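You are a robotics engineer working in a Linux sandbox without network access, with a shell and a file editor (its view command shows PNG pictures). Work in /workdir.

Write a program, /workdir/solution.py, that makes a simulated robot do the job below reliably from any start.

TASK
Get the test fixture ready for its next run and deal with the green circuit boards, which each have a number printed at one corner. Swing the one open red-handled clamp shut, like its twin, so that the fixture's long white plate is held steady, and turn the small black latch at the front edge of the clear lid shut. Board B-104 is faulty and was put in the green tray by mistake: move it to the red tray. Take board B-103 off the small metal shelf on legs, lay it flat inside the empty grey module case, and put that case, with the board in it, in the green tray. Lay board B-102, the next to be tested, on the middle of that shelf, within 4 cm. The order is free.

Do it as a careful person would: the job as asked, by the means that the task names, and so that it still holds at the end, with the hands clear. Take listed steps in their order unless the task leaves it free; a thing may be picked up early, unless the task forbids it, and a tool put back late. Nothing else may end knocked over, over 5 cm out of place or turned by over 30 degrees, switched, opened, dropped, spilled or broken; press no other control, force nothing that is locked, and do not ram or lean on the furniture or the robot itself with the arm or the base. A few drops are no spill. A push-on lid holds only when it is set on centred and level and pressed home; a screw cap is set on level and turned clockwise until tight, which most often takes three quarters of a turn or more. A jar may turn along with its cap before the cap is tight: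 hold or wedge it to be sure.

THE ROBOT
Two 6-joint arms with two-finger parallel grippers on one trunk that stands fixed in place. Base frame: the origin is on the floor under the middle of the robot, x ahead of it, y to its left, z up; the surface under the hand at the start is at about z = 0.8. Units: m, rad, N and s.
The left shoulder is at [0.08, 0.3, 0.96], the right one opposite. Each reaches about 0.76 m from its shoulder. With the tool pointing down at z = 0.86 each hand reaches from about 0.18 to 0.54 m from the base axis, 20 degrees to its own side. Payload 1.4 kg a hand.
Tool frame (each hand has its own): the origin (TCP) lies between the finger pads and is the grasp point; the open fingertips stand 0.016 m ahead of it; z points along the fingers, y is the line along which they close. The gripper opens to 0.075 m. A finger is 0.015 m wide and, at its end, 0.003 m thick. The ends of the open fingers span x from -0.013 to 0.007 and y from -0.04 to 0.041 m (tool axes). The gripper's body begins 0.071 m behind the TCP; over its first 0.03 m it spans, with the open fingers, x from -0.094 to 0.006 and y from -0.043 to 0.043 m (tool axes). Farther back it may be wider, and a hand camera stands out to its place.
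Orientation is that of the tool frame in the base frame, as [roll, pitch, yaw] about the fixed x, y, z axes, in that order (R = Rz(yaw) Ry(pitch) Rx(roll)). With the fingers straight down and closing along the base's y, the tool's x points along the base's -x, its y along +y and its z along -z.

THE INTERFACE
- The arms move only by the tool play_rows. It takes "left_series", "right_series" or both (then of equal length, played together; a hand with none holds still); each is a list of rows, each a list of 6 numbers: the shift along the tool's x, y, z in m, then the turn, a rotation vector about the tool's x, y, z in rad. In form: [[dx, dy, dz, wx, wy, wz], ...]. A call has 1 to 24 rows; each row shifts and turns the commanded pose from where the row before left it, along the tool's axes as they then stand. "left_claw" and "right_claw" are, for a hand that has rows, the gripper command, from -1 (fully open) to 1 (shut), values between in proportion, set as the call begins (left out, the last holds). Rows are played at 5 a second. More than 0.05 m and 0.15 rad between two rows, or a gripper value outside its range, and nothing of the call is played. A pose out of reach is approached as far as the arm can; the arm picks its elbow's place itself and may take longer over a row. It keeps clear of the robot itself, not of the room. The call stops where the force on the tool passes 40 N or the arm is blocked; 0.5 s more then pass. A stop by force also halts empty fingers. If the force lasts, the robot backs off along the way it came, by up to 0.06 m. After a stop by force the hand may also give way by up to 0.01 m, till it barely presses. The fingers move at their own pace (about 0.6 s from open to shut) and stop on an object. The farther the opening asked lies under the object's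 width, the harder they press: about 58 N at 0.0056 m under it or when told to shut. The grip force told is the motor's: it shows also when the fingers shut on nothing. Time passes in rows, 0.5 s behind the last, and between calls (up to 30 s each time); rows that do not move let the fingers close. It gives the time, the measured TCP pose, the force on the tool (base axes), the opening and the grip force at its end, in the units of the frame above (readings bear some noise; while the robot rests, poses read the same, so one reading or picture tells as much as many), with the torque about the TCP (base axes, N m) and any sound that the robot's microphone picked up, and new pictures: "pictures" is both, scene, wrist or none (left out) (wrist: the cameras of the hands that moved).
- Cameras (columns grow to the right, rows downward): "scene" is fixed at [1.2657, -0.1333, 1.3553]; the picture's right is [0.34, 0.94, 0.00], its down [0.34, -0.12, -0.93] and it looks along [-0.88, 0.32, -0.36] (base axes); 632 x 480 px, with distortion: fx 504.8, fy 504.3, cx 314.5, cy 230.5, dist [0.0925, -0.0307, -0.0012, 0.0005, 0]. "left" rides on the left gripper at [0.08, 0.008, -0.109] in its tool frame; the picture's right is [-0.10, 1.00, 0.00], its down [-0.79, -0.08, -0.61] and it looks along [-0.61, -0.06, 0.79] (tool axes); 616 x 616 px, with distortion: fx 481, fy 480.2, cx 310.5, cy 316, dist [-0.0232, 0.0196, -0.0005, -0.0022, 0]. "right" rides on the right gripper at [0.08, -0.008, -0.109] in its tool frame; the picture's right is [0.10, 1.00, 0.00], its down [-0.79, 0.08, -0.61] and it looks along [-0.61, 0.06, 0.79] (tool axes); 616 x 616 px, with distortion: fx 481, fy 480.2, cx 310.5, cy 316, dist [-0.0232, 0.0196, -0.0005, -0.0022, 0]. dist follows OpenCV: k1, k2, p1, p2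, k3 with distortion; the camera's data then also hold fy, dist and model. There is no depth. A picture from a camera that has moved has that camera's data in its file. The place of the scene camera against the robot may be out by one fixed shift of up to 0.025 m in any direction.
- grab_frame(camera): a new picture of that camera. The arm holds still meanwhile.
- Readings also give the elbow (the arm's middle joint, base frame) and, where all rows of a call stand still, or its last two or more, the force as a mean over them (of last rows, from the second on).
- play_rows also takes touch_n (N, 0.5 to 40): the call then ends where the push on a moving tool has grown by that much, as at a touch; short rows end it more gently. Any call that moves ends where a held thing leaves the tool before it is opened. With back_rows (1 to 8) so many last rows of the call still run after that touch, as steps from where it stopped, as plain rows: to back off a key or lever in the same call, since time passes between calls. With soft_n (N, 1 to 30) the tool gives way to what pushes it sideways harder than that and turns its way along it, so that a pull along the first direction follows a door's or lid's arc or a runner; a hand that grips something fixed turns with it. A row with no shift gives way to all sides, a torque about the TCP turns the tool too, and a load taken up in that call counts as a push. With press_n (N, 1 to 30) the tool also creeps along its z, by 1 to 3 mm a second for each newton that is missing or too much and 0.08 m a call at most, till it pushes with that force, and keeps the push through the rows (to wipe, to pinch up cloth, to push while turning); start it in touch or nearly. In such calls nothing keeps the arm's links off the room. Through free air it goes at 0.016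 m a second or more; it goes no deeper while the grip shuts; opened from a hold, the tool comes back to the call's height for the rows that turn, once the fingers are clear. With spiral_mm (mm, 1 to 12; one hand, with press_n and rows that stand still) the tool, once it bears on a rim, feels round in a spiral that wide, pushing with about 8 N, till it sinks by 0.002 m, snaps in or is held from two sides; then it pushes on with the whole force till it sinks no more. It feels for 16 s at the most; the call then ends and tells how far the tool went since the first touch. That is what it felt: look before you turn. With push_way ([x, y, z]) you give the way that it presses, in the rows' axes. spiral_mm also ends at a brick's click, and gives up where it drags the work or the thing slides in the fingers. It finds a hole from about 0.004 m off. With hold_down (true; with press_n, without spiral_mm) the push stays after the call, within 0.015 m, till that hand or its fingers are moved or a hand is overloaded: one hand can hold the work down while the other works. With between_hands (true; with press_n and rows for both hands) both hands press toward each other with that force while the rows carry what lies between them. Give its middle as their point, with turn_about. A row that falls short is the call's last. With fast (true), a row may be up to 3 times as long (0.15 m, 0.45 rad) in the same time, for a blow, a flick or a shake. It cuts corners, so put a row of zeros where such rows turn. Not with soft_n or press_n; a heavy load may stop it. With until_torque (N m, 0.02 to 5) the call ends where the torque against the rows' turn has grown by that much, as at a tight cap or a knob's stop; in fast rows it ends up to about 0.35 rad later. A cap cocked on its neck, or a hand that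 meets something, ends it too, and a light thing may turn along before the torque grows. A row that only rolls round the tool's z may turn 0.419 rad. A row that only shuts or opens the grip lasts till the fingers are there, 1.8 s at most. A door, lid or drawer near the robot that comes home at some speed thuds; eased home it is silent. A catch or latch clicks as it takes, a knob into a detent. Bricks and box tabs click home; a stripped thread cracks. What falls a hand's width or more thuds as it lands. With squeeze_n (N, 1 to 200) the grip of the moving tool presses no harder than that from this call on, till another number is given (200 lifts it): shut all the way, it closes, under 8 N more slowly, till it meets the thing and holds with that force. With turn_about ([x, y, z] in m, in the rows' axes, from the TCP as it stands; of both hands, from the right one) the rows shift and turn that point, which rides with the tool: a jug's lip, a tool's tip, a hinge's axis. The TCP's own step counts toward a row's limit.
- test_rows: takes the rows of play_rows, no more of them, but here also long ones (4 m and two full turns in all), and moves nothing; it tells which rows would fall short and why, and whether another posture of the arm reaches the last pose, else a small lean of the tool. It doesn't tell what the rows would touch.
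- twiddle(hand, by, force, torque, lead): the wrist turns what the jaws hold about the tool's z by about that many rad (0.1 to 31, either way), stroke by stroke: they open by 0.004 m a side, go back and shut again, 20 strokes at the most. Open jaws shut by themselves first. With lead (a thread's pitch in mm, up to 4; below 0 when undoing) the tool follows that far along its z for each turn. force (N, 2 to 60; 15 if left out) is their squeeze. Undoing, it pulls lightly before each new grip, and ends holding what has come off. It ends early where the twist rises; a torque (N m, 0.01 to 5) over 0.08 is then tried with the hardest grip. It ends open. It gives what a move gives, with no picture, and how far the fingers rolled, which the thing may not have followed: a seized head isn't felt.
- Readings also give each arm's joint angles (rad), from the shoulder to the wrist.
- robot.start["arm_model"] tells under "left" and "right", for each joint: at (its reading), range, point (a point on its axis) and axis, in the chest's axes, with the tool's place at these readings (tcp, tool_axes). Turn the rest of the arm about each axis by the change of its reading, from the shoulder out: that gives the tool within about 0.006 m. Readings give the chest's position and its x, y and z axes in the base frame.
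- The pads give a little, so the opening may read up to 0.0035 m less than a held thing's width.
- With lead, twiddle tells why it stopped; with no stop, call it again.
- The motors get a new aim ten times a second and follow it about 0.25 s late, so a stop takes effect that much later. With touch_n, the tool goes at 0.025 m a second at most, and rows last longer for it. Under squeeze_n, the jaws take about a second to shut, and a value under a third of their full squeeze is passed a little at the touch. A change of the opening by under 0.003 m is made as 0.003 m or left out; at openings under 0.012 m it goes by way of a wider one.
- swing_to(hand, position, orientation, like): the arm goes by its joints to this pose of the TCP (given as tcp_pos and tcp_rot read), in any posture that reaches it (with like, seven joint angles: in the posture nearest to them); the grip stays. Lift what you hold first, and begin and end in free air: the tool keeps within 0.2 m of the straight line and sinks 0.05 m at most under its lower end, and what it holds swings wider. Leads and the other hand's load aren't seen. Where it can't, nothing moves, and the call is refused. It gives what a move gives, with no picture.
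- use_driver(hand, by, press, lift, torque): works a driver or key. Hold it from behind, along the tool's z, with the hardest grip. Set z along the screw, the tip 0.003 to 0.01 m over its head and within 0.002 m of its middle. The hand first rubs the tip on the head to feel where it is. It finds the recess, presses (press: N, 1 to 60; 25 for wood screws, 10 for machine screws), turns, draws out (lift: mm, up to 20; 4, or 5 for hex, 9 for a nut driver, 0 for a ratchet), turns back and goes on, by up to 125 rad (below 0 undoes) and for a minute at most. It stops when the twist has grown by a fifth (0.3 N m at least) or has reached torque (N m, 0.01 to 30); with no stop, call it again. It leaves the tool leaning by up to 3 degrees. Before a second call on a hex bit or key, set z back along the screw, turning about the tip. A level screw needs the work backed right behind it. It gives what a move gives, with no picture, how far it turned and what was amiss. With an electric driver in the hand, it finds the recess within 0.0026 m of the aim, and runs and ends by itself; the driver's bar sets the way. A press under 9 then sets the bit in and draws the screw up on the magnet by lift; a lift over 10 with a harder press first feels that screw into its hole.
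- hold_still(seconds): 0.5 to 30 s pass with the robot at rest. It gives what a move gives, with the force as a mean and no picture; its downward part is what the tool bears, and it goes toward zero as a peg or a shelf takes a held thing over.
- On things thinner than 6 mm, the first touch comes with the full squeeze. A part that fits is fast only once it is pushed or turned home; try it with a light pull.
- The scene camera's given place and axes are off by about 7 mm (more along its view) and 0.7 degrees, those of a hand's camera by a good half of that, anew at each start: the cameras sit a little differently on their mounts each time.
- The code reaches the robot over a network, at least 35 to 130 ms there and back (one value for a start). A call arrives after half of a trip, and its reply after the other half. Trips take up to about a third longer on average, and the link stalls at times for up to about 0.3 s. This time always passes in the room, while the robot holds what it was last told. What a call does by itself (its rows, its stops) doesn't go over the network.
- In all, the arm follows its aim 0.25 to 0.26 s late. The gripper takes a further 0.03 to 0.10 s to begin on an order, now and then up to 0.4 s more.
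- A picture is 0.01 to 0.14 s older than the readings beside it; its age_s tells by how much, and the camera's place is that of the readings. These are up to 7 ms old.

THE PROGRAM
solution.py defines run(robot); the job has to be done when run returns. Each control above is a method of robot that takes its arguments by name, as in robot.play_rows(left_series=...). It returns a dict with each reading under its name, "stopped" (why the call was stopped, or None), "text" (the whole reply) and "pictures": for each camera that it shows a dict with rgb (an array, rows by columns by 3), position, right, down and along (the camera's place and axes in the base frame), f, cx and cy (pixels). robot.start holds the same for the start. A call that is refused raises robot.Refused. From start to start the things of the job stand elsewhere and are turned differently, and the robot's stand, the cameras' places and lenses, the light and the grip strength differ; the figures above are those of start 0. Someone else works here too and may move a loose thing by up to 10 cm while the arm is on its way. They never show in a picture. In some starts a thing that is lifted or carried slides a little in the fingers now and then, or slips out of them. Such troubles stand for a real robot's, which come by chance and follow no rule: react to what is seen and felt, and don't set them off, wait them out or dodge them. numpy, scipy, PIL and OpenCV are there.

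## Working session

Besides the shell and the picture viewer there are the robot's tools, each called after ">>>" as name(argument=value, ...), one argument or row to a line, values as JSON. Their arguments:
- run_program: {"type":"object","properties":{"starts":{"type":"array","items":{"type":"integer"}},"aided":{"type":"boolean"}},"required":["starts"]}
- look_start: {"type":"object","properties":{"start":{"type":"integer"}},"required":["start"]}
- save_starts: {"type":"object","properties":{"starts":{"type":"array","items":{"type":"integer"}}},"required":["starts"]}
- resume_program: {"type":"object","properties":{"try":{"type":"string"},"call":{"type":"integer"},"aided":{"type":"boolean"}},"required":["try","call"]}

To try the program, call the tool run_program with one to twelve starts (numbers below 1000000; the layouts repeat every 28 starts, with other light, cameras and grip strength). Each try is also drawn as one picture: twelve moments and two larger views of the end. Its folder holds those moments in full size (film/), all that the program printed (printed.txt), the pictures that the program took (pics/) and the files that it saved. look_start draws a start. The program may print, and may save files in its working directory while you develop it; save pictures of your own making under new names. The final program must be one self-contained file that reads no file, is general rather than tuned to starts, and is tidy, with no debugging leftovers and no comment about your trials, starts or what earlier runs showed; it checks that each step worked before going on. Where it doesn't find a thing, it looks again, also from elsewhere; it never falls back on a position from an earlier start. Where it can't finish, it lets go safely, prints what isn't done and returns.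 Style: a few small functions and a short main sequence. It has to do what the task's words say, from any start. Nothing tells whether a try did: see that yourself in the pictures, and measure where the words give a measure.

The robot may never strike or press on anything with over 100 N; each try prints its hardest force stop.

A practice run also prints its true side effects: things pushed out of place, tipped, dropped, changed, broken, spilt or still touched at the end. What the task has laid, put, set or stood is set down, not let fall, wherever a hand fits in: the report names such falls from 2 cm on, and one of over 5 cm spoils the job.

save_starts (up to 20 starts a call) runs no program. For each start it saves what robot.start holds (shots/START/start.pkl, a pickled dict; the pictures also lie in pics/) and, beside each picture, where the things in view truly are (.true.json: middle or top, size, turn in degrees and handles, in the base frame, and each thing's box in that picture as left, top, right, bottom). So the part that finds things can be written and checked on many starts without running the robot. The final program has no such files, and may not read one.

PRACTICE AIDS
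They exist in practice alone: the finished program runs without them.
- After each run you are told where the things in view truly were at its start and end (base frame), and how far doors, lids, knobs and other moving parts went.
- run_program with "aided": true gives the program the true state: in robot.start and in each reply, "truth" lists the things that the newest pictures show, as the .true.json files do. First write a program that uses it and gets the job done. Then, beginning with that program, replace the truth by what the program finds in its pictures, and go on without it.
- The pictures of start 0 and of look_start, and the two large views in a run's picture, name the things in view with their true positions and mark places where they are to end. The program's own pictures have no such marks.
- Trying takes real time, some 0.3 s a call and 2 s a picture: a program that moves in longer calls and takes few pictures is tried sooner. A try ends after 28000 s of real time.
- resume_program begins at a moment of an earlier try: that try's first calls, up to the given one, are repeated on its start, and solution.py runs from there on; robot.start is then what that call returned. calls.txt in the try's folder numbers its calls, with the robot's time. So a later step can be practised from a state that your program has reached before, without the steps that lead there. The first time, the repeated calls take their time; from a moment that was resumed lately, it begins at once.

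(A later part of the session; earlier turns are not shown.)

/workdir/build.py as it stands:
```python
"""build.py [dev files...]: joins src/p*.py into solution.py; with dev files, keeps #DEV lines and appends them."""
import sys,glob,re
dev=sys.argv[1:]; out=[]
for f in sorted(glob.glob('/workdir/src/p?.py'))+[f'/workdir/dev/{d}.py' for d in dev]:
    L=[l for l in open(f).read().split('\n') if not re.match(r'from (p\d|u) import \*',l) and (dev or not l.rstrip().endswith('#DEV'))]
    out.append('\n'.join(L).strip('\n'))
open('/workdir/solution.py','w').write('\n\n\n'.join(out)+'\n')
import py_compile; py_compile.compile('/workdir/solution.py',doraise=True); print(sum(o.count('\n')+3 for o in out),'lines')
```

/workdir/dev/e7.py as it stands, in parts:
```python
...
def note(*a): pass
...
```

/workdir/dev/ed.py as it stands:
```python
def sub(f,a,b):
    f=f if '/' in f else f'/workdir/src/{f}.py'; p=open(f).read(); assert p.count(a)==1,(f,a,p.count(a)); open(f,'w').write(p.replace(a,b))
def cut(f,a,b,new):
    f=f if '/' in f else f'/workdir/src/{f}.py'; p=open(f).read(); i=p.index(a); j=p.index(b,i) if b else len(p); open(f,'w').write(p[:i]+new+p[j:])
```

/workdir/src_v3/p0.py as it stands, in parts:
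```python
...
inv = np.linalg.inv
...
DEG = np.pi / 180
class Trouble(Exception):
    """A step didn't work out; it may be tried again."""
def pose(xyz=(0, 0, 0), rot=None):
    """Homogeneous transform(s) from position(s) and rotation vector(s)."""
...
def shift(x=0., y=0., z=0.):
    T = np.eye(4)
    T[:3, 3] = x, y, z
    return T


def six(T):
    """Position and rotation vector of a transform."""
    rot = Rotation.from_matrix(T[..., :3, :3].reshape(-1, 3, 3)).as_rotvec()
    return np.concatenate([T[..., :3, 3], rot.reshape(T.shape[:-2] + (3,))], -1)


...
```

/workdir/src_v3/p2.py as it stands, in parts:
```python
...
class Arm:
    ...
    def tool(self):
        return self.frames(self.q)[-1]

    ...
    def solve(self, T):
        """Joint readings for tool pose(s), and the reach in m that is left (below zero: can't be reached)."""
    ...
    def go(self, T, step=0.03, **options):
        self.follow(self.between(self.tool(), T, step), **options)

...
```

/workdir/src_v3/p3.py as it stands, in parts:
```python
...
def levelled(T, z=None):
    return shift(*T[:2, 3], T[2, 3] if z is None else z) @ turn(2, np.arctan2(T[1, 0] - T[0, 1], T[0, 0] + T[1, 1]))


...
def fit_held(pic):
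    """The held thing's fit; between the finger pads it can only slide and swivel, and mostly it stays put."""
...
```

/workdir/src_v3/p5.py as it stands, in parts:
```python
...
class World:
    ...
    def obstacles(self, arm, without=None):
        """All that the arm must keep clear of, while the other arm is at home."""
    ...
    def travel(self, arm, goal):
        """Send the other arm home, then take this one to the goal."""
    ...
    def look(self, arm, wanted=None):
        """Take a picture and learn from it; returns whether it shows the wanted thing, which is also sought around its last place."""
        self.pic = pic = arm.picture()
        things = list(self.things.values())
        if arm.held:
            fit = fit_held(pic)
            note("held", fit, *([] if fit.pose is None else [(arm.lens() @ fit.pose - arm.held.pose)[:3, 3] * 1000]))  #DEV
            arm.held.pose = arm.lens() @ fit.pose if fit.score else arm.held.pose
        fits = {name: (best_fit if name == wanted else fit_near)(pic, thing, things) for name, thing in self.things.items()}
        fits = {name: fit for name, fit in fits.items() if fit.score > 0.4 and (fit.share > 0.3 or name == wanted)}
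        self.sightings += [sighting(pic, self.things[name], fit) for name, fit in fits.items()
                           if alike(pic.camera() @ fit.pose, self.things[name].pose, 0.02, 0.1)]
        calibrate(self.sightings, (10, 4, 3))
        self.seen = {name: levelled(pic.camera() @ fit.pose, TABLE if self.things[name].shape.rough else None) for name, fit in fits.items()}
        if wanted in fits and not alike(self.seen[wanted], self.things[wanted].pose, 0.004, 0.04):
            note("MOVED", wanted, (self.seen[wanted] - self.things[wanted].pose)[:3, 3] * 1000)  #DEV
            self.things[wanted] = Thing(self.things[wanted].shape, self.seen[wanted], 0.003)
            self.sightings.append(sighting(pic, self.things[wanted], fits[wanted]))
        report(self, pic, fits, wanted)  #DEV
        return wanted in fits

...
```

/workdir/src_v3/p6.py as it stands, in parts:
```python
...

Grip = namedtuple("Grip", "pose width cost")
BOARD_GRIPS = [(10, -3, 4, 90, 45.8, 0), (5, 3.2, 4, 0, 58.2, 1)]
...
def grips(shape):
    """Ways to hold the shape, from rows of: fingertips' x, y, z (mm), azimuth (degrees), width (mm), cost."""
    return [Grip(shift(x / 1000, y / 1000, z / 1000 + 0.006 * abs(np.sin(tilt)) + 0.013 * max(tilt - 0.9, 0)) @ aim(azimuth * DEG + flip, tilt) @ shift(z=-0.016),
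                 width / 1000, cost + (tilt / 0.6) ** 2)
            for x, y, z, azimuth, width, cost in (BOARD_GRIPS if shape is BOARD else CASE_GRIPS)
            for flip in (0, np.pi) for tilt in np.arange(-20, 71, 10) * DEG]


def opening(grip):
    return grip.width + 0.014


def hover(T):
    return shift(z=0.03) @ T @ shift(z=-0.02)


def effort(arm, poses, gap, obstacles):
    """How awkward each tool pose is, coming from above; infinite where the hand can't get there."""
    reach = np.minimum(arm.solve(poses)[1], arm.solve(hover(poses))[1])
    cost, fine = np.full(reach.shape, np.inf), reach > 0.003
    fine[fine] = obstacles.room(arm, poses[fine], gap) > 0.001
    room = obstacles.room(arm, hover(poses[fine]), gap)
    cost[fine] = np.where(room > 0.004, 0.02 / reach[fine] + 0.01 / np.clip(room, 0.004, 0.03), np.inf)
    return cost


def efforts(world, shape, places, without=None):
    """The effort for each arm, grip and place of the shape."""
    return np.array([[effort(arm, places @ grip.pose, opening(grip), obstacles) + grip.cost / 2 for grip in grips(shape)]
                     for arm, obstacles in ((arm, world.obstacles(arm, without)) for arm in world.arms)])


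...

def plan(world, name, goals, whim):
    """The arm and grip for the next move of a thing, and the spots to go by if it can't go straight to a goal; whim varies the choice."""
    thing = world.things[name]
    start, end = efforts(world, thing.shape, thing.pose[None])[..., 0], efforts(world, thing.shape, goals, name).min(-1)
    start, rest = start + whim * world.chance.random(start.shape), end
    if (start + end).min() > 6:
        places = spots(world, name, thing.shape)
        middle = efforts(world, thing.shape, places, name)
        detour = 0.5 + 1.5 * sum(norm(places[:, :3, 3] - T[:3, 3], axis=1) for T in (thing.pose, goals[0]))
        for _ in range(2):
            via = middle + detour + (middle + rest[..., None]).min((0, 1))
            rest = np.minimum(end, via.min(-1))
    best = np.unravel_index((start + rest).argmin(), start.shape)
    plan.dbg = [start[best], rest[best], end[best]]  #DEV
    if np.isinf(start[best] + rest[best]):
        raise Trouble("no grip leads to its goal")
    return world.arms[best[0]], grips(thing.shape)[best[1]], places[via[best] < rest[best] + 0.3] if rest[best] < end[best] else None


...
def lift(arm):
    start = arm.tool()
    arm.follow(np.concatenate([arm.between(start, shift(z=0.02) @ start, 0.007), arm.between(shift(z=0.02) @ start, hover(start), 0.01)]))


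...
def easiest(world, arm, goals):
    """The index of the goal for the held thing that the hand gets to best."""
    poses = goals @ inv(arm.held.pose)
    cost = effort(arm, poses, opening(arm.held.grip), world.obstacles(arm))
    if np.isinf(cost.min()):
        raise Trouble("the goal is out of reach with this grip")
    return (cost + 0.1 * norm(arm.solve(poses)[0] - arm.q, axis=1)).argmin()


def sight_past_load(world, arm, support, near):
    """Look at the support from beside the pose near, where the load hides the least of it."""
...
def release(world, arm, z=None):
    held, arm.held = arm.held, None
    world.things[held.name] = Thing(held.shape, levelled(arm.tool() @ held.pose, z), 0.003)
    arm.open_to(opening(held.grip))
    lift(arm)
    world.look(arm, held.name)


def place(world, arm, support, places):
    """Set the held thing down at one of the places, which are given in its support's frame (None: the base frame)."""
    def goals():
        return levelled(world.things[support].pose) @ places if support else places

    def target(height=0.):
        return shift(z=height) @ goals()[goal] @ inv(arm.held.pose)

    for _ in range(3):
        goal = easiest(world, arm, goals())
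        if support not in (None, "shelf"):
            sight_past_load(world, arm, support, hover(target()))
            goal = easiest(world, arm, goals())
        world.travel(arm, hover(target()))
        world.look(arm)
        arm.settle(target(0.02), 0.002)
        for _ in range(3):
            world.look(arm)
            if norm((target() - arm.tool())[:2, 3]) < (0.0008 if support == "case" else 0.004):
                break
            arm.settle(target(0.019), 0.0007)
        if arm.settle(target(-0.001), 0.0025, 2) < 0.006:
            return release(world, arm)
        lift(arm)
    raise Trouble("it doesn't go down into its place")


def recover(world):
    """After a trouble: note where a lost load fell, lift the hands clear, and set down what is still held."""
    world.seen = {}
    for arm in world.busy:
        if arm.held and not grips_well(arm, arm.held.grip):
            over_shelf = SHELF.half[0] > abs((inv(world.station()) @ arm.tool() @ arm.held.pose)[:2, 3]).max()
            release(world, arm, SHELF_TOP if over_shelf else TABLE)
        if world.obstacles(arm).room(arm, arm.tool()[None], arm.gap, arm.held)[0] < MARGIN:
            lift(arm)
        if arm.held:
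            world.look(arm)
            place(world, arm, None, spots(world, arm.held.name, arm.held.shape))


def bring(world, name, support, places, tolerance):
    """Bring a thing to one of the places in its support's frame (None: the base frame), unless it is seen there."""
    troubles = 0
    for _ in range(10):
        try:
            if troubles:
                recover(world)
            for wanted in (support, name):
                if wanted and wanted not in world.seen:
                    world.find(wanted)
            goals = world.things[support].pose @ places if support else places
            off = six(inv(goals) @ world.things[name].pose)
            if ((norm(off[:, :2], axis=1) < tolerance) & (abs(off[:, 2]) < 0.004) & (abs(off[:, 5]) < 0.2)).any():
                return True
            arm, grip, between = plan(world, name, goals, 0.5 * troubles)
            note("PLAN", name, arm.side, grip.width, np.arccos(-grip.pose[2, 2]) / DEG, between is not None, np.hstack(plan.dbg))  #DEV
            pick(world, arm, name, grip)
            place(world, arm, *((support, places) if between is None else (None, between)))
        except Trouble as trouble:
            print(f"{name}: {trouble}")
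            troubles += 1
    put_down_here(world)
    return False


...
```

View /workdir/v/a.png

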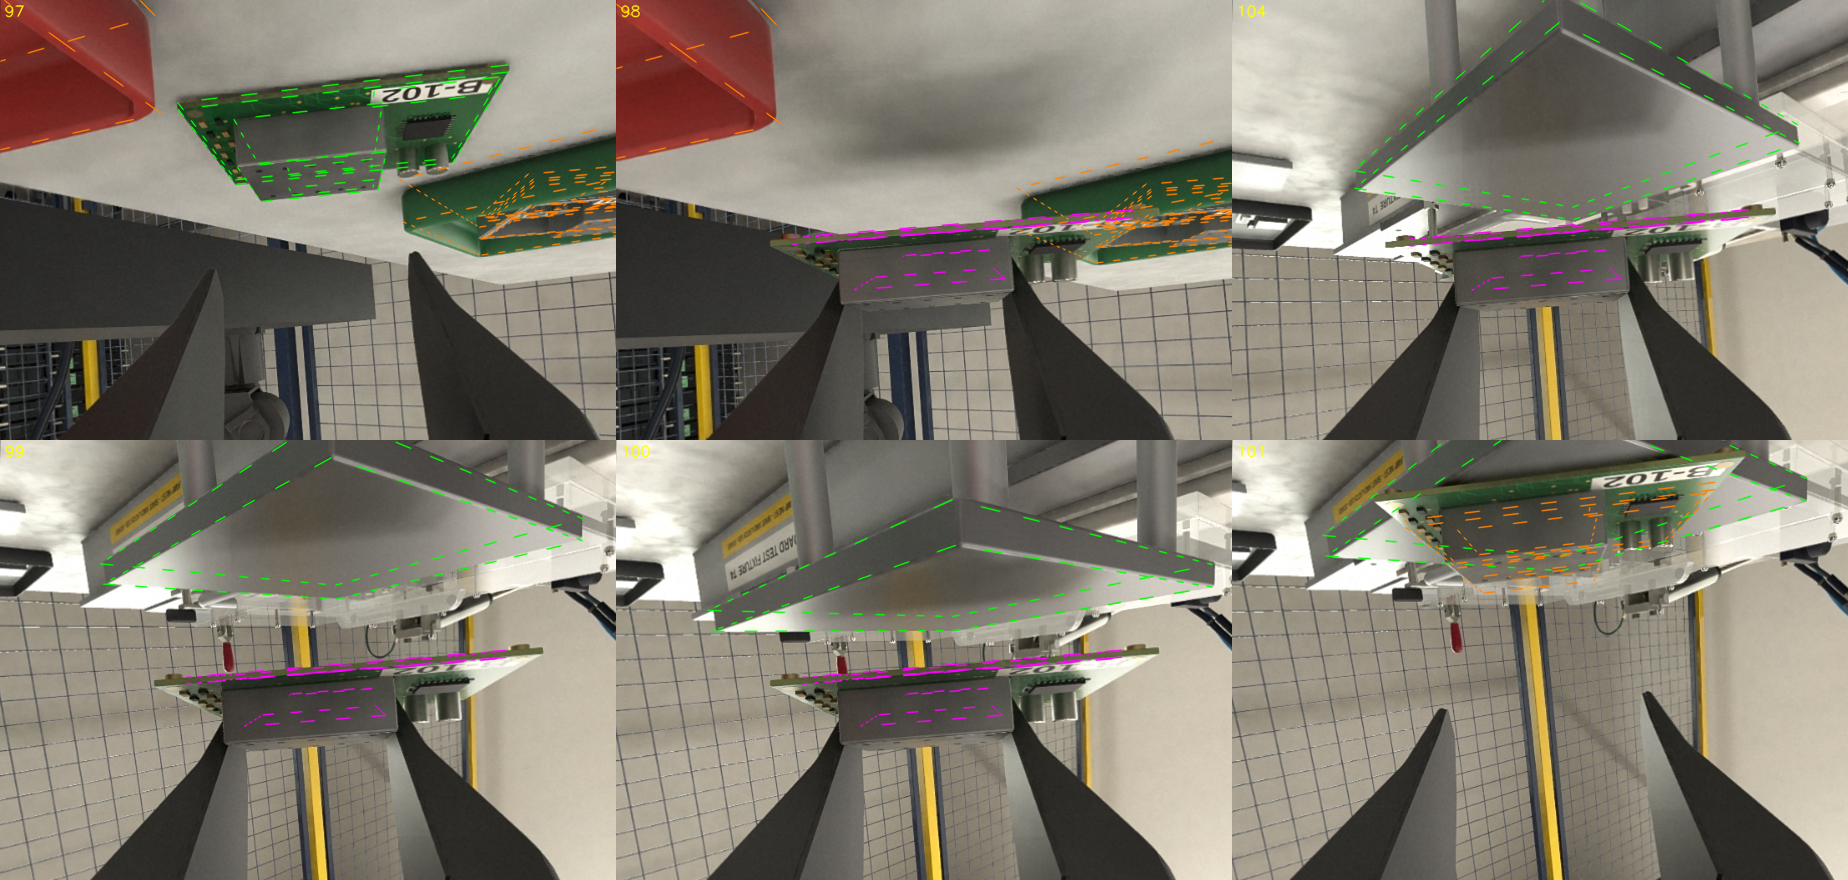

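```bash
cd /workdir && grep -E 'PLAN|>>>|MOVED|STOPPED|real|look#|gripped|vantage' runs/015_start8/notes.txt | sed 's/  */ /g; s/\[ /[/g' | cut -c1-190 | awk 'NR>12' | head -90
```

```text
>>> B-104: the goal is out of reach with this grip
[64] look#27 r None | HELD tilt 4.9 [-13. -2.3 0.4]0.2 tilt1
>>> B-104: the goal is out of reach with this grip
[65] look#28 r None | HELD tilt 4.9 [-13.1 -2.3 0.4]0.2 tilt1
>>> B-104: the goal is out of reach with this grip
[66] look#29 r None | HELD tilt 5.0 [-13.3 -2.4 0.4]0.2 tilt1
>>> B-104: the goal is out of reach with this grip
[67] look#30 r None | HELD tilt 4.9 [-12.9 -2.2 0.4]0.2 tilt1
>>> B-104: the goal is out of reach with this grip
[68] look#31 r None | HELD tilt 4.9 [-12.8 -2.2 0.4]0.2 tilt1
>>> B-104: the goal is out of reach with this grip
[69] look#32 r None | HELD tilt 5.0 [-13.3 -2.4 0.5]0.2 tilt1
>>> B-104: the goal is out of reach with this grip
[70] look#33 r None | HELD tilt 4.9 [-12.9 -2.2 0.3]0.2 tilt1
>>> B-104: the goal is out of reach with this grip
[74] look#34 r B-104 | B-104 0.74/0.41[-11.5 -1.9 1.2]-0.3
[76] look#35 r case | case 0.59/0.69[-10.9 -1.6 0.9]-0.1
[79] MOVED B-103 [29.4 17.5 -1.4]
[79] look#36 l B-103 | shelf 0.57/0.75[-11.5 1.7 0.6]0.1 | B-103 0.56/0.48[-5.3 -0.1 -1.4]-1.0
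[79] PLAN B-103 left 0.0458 60 True [2.9 6.3 inf]
[82] look#37 l B-103 | B-103 0.45/0.43[-9.4 -1.2 0.3]0.3
[88] gripped 44.8 45.8
[90] look#38 l None | shelf 0.71/0.38[-9.2 0.8 0.4]-0.3 | HELD tilt 1.8 [-3.3 2.4 1.5]0.3 tilt1
[92] look#39 l None | shelf 0.62/0.55[-9.3 1.1 0.4]0.1 | HELD tilt 0.3 [-2. 1.8 1.9]0.3 tilt1
[97] look#40 l None | shelf 0.61/0.54[-9.9 -0.6 -0.1]-0.5 | HELD tilt 1.5 [4. 0.7 1.8]0.0 tilt1
[102] look#41 l None | shelf 0.63/0.55[-9.7 0.7 -0.2]-0.1 | HELD tilt 1.6 [16.2 1.3 0.7]0.1 tilt1
[107] look#42 l None | shelf 0.63/0.57[-9.5 0.7 -1.5]-0.2 | HELD tilt 0.3 [21.9 1. 0.4]0.1 tilt1
[116] look#43 l B-103 | shelf 0.52/0.44[-12.5 0.7 1.1]0.1
[118] look#44 l case | case 0.51/0.74[-11.8 -1.2 0.8]-0.3 | B-104 0.54/0.46[-11.8 -4.6 0.3]-0.3
[120] MOVED B-103 [-28.7 -2.6 -2.9]
[120] look#45 l B-103 | shelf 0.42/0.57[-11.6 0.2 2.4]-0.9 | B-103 0.61/0.51[-6.8 -2.5 -1.2]-1.0
[120] PLAN B-103 left 0.0458 50 False [1.7 1.6 1.6]
[122] look#46 l B-103 | shelf 0.61/0.36[-10.3 -1.6 -1.2]0.4 | B-103 0.45/0.47[-7.1 -0.3 -0.9]0.3
[129] gripped 45.2 45.8
[131] look#47 l None | shelf 0.62/0.45[-10.6 -1.6 0.7]-0.1 | HELD tilt 4.7 [-7.6 -0.2 0.6]0.4 tilt1
>>> B-103: the goal is out of reach with this grip
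[132] look#48 l None | shelf 0.61/0.42[-10.6 -1.5 0.7]-0.0 | HELD tilt 14.5 [3.1 0.1 -11.6]0.4 tilt1
[134] look#49 l None | shelf 0.57/0.57[-10.1 -1.6 0. ]-0.1 | HELD tilt 1.0 [8.6 -1. -8.2]-0.1 tilt13
[139] look#50 l None | shelf 0.55/0.54[-11.5 -2.8 0.3]-0.5 | HELD tilt 0.1 [8.7 -0.8 -8.5]-0.0 tilt13
[143] look#51 l B-103 | shelf 0.54/0.46[-12.7 -0.7 0.1]0.4 | B-103 0.49/0.44[1.4 -5.5 -1.3]-1.0
[145] look#52 l case | case 0.51/0.74[-11.8 -1.8 1.4]-0.4 | B-104 0.56/0.47[-11.8 -4.4 1.7]-0.1
[147] MOVED B-103 [-10.5 2.5 0.8]
[147] look#53 l B-103 | shelf 0.58/0.68[-11.3 -1.8 0.2]-0.1 | B-103 0.53/0.49[-10.1 -3.1 -0.6]-2.6
[147] PLAN B-103 left 0.0458 50 False [1.8 1.6 1.6]
[149] look#54 l B-103 | shelf 0.70/0.45[-10.4 -2.1 -2.4]0.5 | B-103 0.44/0.47[-9.4 -1.3 -1.3]-0.5
[154] gripped 45.2 45.8
[156] look#55 l None | shelf 0.62/0.40[-10.8 -1.2 -1. ]-0.0 | HELD tilt 6.4 [-10.9 -0.8 -1.6]-0.0 tilt1
>>> B-103: the goal is out of reach with this grip
[157] look#56 l None | shelf 0.62/0.40[-10.9 -1.2 -0.9]-0.1 | HELD tilt 6.5 [-10.4 -0.9 -1.4]-0.1 tilt1
[159] look#57 l None | shelf 0.48/0.54[-9.7 -1.2 0.6]-0.2 | HELD tilt 11.5 [-0.5 -0.6 -10.9]0.1 tilt4
[161] look#58 l None | shelf 0.60/0.54[-8.6 -2.9 0.5]-0.7 | HELD tilt 0.5 [3.4 -2.6 -8.7]-0.2 tilt15
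[165] look#59 l B-103 | shelf 0.51/0.44[-12.6 -1. 0.9]0.7 | B-103 0.48/0.37[1.3 -5.2 -0.3]-0.5
[167] look#60 l case | case 0.51/0.74[-11.7 -1.6 0.9]-0.4 | B-104 0.54/0.47[-11.7 -4.1 0.9]-0.2
[169] MOVED B-103 [-5.1 1.6 -0.6]
[169] look#61 l B-103 | shelf 0.53/0.75[-12.1 -1.2 0.8]0.7 | B-103 0.56/0.50[-6.4 -2.8 -1.3]-0.6
[169] PLAN B-103 left 0.0458 50 False [2.3 1.6 1.6]
[171] look#62 l B-103 | shelf 0.72/0.40[-10.8 -2.3 -0.9]0.4 | B-103 0.47/0.46[-9.2 -1.3 0.1]-0.1
[178] gripped 45.2 45.8
[180] look#63 l None | shelf 0.58/0.39[-11.1 -1.3 0.4]-0.0 | HELD tilt 5.2 [-9. -1. -0.1]0.1 tilt2
>>> B-103: the goal is out of reach with this grip
[181] look#64 l None | shelf 0.56/0.36[-11. -1.3 0.3]-0.1 | HELD tilt 15.0 [-11.3 -0.8 -7.9]0.1 tilt2
[183] look#65 l None | shelf 0.62/0.51[-10.4 -1.4 -0.4]-0.1 | HELD tilt 0.5 [-7. -0.9 -8.5]0.2 tilt13
[185] look#66 l None | shelf 0.59/0.50[-9. 0.1 -0.4]-0.6 | HELD tilt 0.4 [-6.2 0.2 -7.9]0.0 tilt13
[189] look#67 l B-103 | B-103 0.49/0.42[-6.8 -1.3 0.6]-0.1
[191] look#68 l case | case 0.50/0.74[-10.5 -1.6 1.5]-0.3 | B-104 0.53/0.46[-10.4 -4.2 1.3]-0.1
[193] look#69 l B-103 | shelf 0.60/0.66[-11.7 -0.7 0.7]0.2 | B-103 0.58/0.46[-7.6 -2.5 -0.9]-0.8
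[193] PLAN B-103 left 0.0458 50 False [3.2 1.6 1.6]
[195] look#70 l B-103 | shelf 0.63/0.44[-10.8 -2. -0.4]-0.1
>>> B-103: it is no longer where it was
[197] look#71 l case | case 0.49/0.72[-10.9 -1.1 1.2]-0.4 | B-104 0.53/0.42[-10.7 -4. 0.6]-0.1
[199] MOVED B-103 [42.7 -18. -0.5]
[199] look#72 l B-103 | shelf 0.56/0.66[-11.5 -0.1 0.6]0.2 | B-103 0.65/0.42[-7.7 -0.7 -0.5]-0.0
[199] PLAN B-103 left 0.0458 50 False [6.8 1.6 1.6]
[201] look#73 l B-103 | B-103 0.66/0.40[-8.6 -1.2 -0.9]0.2
[207] gripped 45.2 45.8
[209] look#74 l None | shelf 0.65/0.45[-8.7 -3.5 1.2]-1.2 | HELD tilt 5.6 [-8.5 -2. 0.3]-0.2 tilt2
>>> B-103: the goal is out of reach with this grip
[210] look#75 l None | HELD tilt 15.2 [2.2 -1.6 -10.9]-0.2 tilt2
[212] look#76 l None | shelf 0.69/0.75[-11.8 0.4 1.1]-0.2 | HELD tilt 1.2 [6.5 -8.9 -7.2]0.3 tilt11
[216] look#77 l None | shelf 0.62/0.75[-12.1 0.8 0.9]-0.3 | HELD tilt 0.2 [7.2 -9.6 -7.6]-0.0 tilt12
[220] look#78 l B-103 | shelf 0.54/0.61[-10.6 0.1 0.2]-0.1
[222] look#79 l case | case 0.50/0.74[-11.3 -0.9 0.6]-0.3 | B-104 0.54/0.48[-11.1 -3.5 0.6]-0.1
[224] look#80 l B-103 | shelf 0.55/0.69[-11.4 -1.4 0.1]-0.0 | B-103 0.54/0.54[-9.2 -0.7 0.2]-0.3
[224] PLAN B-103 left 0.0458 50 False [2.8 1.6 1.6]
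[226] look#81 l B-103 | shelf 0.64/0.50[-12. 0.1 -0.8]-0.1 | B-103 0.50/0.46[-8.2 -0.4 -0.8]-0.1
[233] gripped 45.2 45.8
[235] look#82 l None | shelf 0.58/0.64[-11.6 -0.4 0.4]-0.2 | HELD tilt 8.0 [-18.4 4.6 -0.3]0.1 tilt1
>>> B-103: the goal is out of reach with this grip
[236] look#83 l None | shelf 0.59/0.64[-11.4 -0.4 0.4]-0.2 | HELD tilt 8.2 [-19. 5.2 -0.2]0.1 tilt1
[238] look#84 l None | shelf 0.62/0.71[-11.1 -0.1 0.4]-0.3 | HELD tilt 0.8 [-17.1 4.8 -1.7]0.1 tilt6
```

```bash
cd /workdir && cat dev/ed.py && PYTHONPATH=dev python3 - <<'EOF'
from ed import *
sub('p6','Grip = namedtuple("Grip", "pose width cost")','Grip = namedtuple("Grip", "pose width cost edge_on")')
sub('p6','''    """Ways to hold the shape, from rows of: fingertips' x, y, z (mm), azimuth (degrees), width (mm), cost."""''',
'''    """Ways to hold the shape, from rows of: fingertips' x, y, z (mm), azimuth (degrees), width (mm), cost.

    Leaning far gives reach, but then the camera sees the load edge-on and can't tell its pose.
    """''')
sub('p6','width / 1000, cost + (tilt / 0.6) ** 2)','width / 1000, cost + (tilt / 0.6) ** 2, tilt > 45 * DEG)')
cut('p6','def effort(arm','def efforts(','''def effort(arm, poses, gap, obstacles, slack=0.):
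    """How awkward each tool pose is, coming from above; infinite where the hand can't get there."""
    reach = np.minimum(arm.solve(poses)[1], arm.solve(hover(poses))[1]) + slack
    cost, fine = np.full(reach.shape, np.inf), reach > 0.003
    fine[fine] = obstacles.room(arm, poses[fine], gap) + slack > 0.001
    room = obstacles.room(arm, hover(poses[fine]), gap) + slack
    cost[fine] = np.where(room > 0.004, 0.02 / reach[fine] + 0.01 / np.clip(room, 0.004, 0.03), np.inf)
    return cost


''')
sub('p6','def plan(world, name, goals, whim):','def plan(world, name, support, goals, whim):')
sub('p6','''    start, rest = start + whim''','''    end[:, [grip.edge_on and walled(support) for grip in grips(thing.shape)]] = np.inf
    start, rest = start + whim''')
sub('p6','plan(world, name, goals, 0.5 * troubles)','plan(world, name, support, goals, 0.5 * troubles)')
sub('p6','''def opening(grip):''','''def walled(support):
    return support not in (None, "shelf")


def opening(grip):''')
sub('p6','opening(arm.held.grip), world.obstacles(arm))','opening(arm.held.grip), world.obstacles(arm), 0.004)')
cut('p6','def place(world','def recover(','''def lower(world, arm, target):
    """Lower the load by short steps, which the joints follow best; returns how high above its target it comes to rest."""
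    for height in (0.025, 0.02, 0.016, 0.012, 0.006, -0.001):
        if height > 0.015:
            world.look(arm)
        arm.go(shift(z=height) @ target(), 0.006)
        note("lower", height, (arm.tool() - target())[:3, 3] * 1000, six(inv(target()) @ arm.tool())[3:] / DEG)  #DEV
        above = (arm.tool() - target())[2, 3]
        if above > height + 0.004 and height < 0.015:
            break
    return above


def place(world, arm, support, places):
    """Set the held thing down at one of the places, which are given in its support's frame (None: the base frame)."""
    def goals():
        return levelled(world.things[support].pose) @ places if support else places

    def target():
        return goals()[goal] @ inv(arm.held.pose)

    for _ in range(5):
        goal = easiest(world, arm, goals())
        if walled(support):
            sight_past_load(world, arm, support, hover(target()))
            goal = easiest(world, arm, goals())
        world.travel(arm, hover(target()))
        if lower(world, arm, target) < (0.006 if support == "case" else 0.013):
            return release(world, arm)
        lift(arm)
    raise Trouble("it doesn't go down into its place")


''')
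sub('p5','''        if arm.held:
            fit = fit_held(pic)''','''        if arm.held and not arm.held.grip.edge_on:
            fit = fit_held(pic)''')
EOF
timeout 550 python3 dev/mock.py 1 0
```

```text
def sub(f,a,b):
    f=f if '/' in f else f'/workdir/src/{f}.py'; p=open(f).read(); assert p.count(a)==1,(f,a,p.count(a)); open(f,'w').write(p.replace(a,b))
def cut(f,a,b,new):
    f=f if '/' in f else f'/workdir/src/{f}.py'; p=open(f).read(); i=p.index(a); j=p.index(b,i) if b else len(p); open(f,'w').write(p[:i]+new+p[j:])
0 OK 232 19s 104:l46/10 103:l58/40R 103:l46/10 ase:l3/10 102:l58/40 ease 0.7 All done.
1 OK 233 18s 104:l58/40 103:l58/50R 103:l46/20 ase:r26/20 102:l46/50 ease 0.8 All done.
2 OK 231 18s 104:r46/20 103:r58/50R 103:r46/20 ase:r26/20 102:r46/40 ease 0.8 All done.
3 OK 251 17s 104:r46/10 103:r58/40R 103:r46/30 ase:r3/10 102:r58/40 ease 0.7 All done.
4 OK 225 19s 104:l46/10 103:l46/40 ase:l3/10 102:l46/0R 102:l46/40 ease 0.7 All done.
5 OK 230 19s 104:l46/30 103:l46/50R 103:l46/20 ase:r3/20 102:l46/40 ease 0.8 All done.
6 OK 235 20s 104:l46/30 103:l58/40R 103:l46/20 ase:r3/20 102:l46/40 ease 0.8 All done.
7 OK 261 21s 104:r46/30 103:l58/50R 103:r46/10 ase:r3/10 102:r46/10R 102:l46/50 ease 0.8 All done.
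8 OK 262 18s 104:l58/40 103:l46/70R 103:l46/50R 103:l46/40 ase:r26/20 102:l46/50 ease 1.1 All done.
9 OK 230 20s 104:l46/20 103:l46/50R 103:l46/10 ase:l3/10 102:l58/40 ease 0.8 All done.
10 OK 262 18s 104:l58/40 103:l46/60R 103:l46/50R 103:l46/30 ase:r26/20 102:l46/50 ease 0.8 All done.
11 OK 260 21s 104:r46/20 103:l46/50R 103:r46/0 ase:r3/0 102:r46/10R 102:l46/50 ease 0.8 All done.
12 OK 207 18s 104:r46/40 103:l46/40 ase:r26/20 102:l58/50 ease 0.7 All done.
13 OK 230 17s 104:r46/20 103:r46/60R 103:r46/40 ase:r26/20 102:r46/40 ease 1.2 All done.
14 OK 224 19s 104:l46/30 103:l46/50R 103:l46/40 ase:l26/20 102:l58/40 ease 1.0 All done.
15 OK 200 16s 104:l46/10 103:l46/40 ase:l3/10 102:l58/40 ease 0.7 All done.
16 OK 233 18s 104:l46/10 103:l58/40R 103:l46/10 ase:l3/10 102:l58/40 ease 0.8 All done.
17 OK 233 18s 104:r46/10 103:l46/50R 103:r46/10 ase:r3/10 102:r46/50 ease 0.8 All done.
18 OK 238 15s 104:l58/40 103:l46/50R 103:r46/20 ase:r3/20 102:l46/50 ease 0.9 All done.
19 OK 263 19s 104:r46/40 103:l58/50R 103:r46/20 ase:r3/20 102:l46/10R 102:l46/50 ease 1.0 All done.
20 OK 207 14s 104:r46/20 103:r46/40 ase:r3/0 102:r58/40 ease 0.7 All done.
21 OK 256 23s 104:l46/10 103:l58/40R 103:l46/10 ase:l3/10 102:l46/0R 102:l46/40 ease 0.7 All done.
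22 OK 233 20s 104:l46/10 103:l58/40R 103:l46/20 ase:l3/10 102:l46/40 ease 0.8 All done.
23 OK 233 18s 104:r46/10 103:r58/40R 103:r46/20 ase:r3/10 102:r58/40 ease 0.7 All done.
24 OK 235 19s 104:r46/20 103:l58/50R 103:l46/30 ase:r26/0 102:r46/50 ease 0.8 All done.
25 OK 235 19s 104:r46/30 103:l46/60R 103:l46/40 ase:r3/10 102:l46/50 ease 0.7 All done.
26 OK 234 17s 104:r46/40 103:l46/50R 103:r46/20 ase:r3/30 102:l46/50 ease 0.9 All done.
27 OK 207 12s 104:l46/10 103:l46/40 ase:l3/10 102:l58/40 ease 0.7 All done.
```

```bash
cd /workdir && python3 build.py log
```

```text
1357 lines
```

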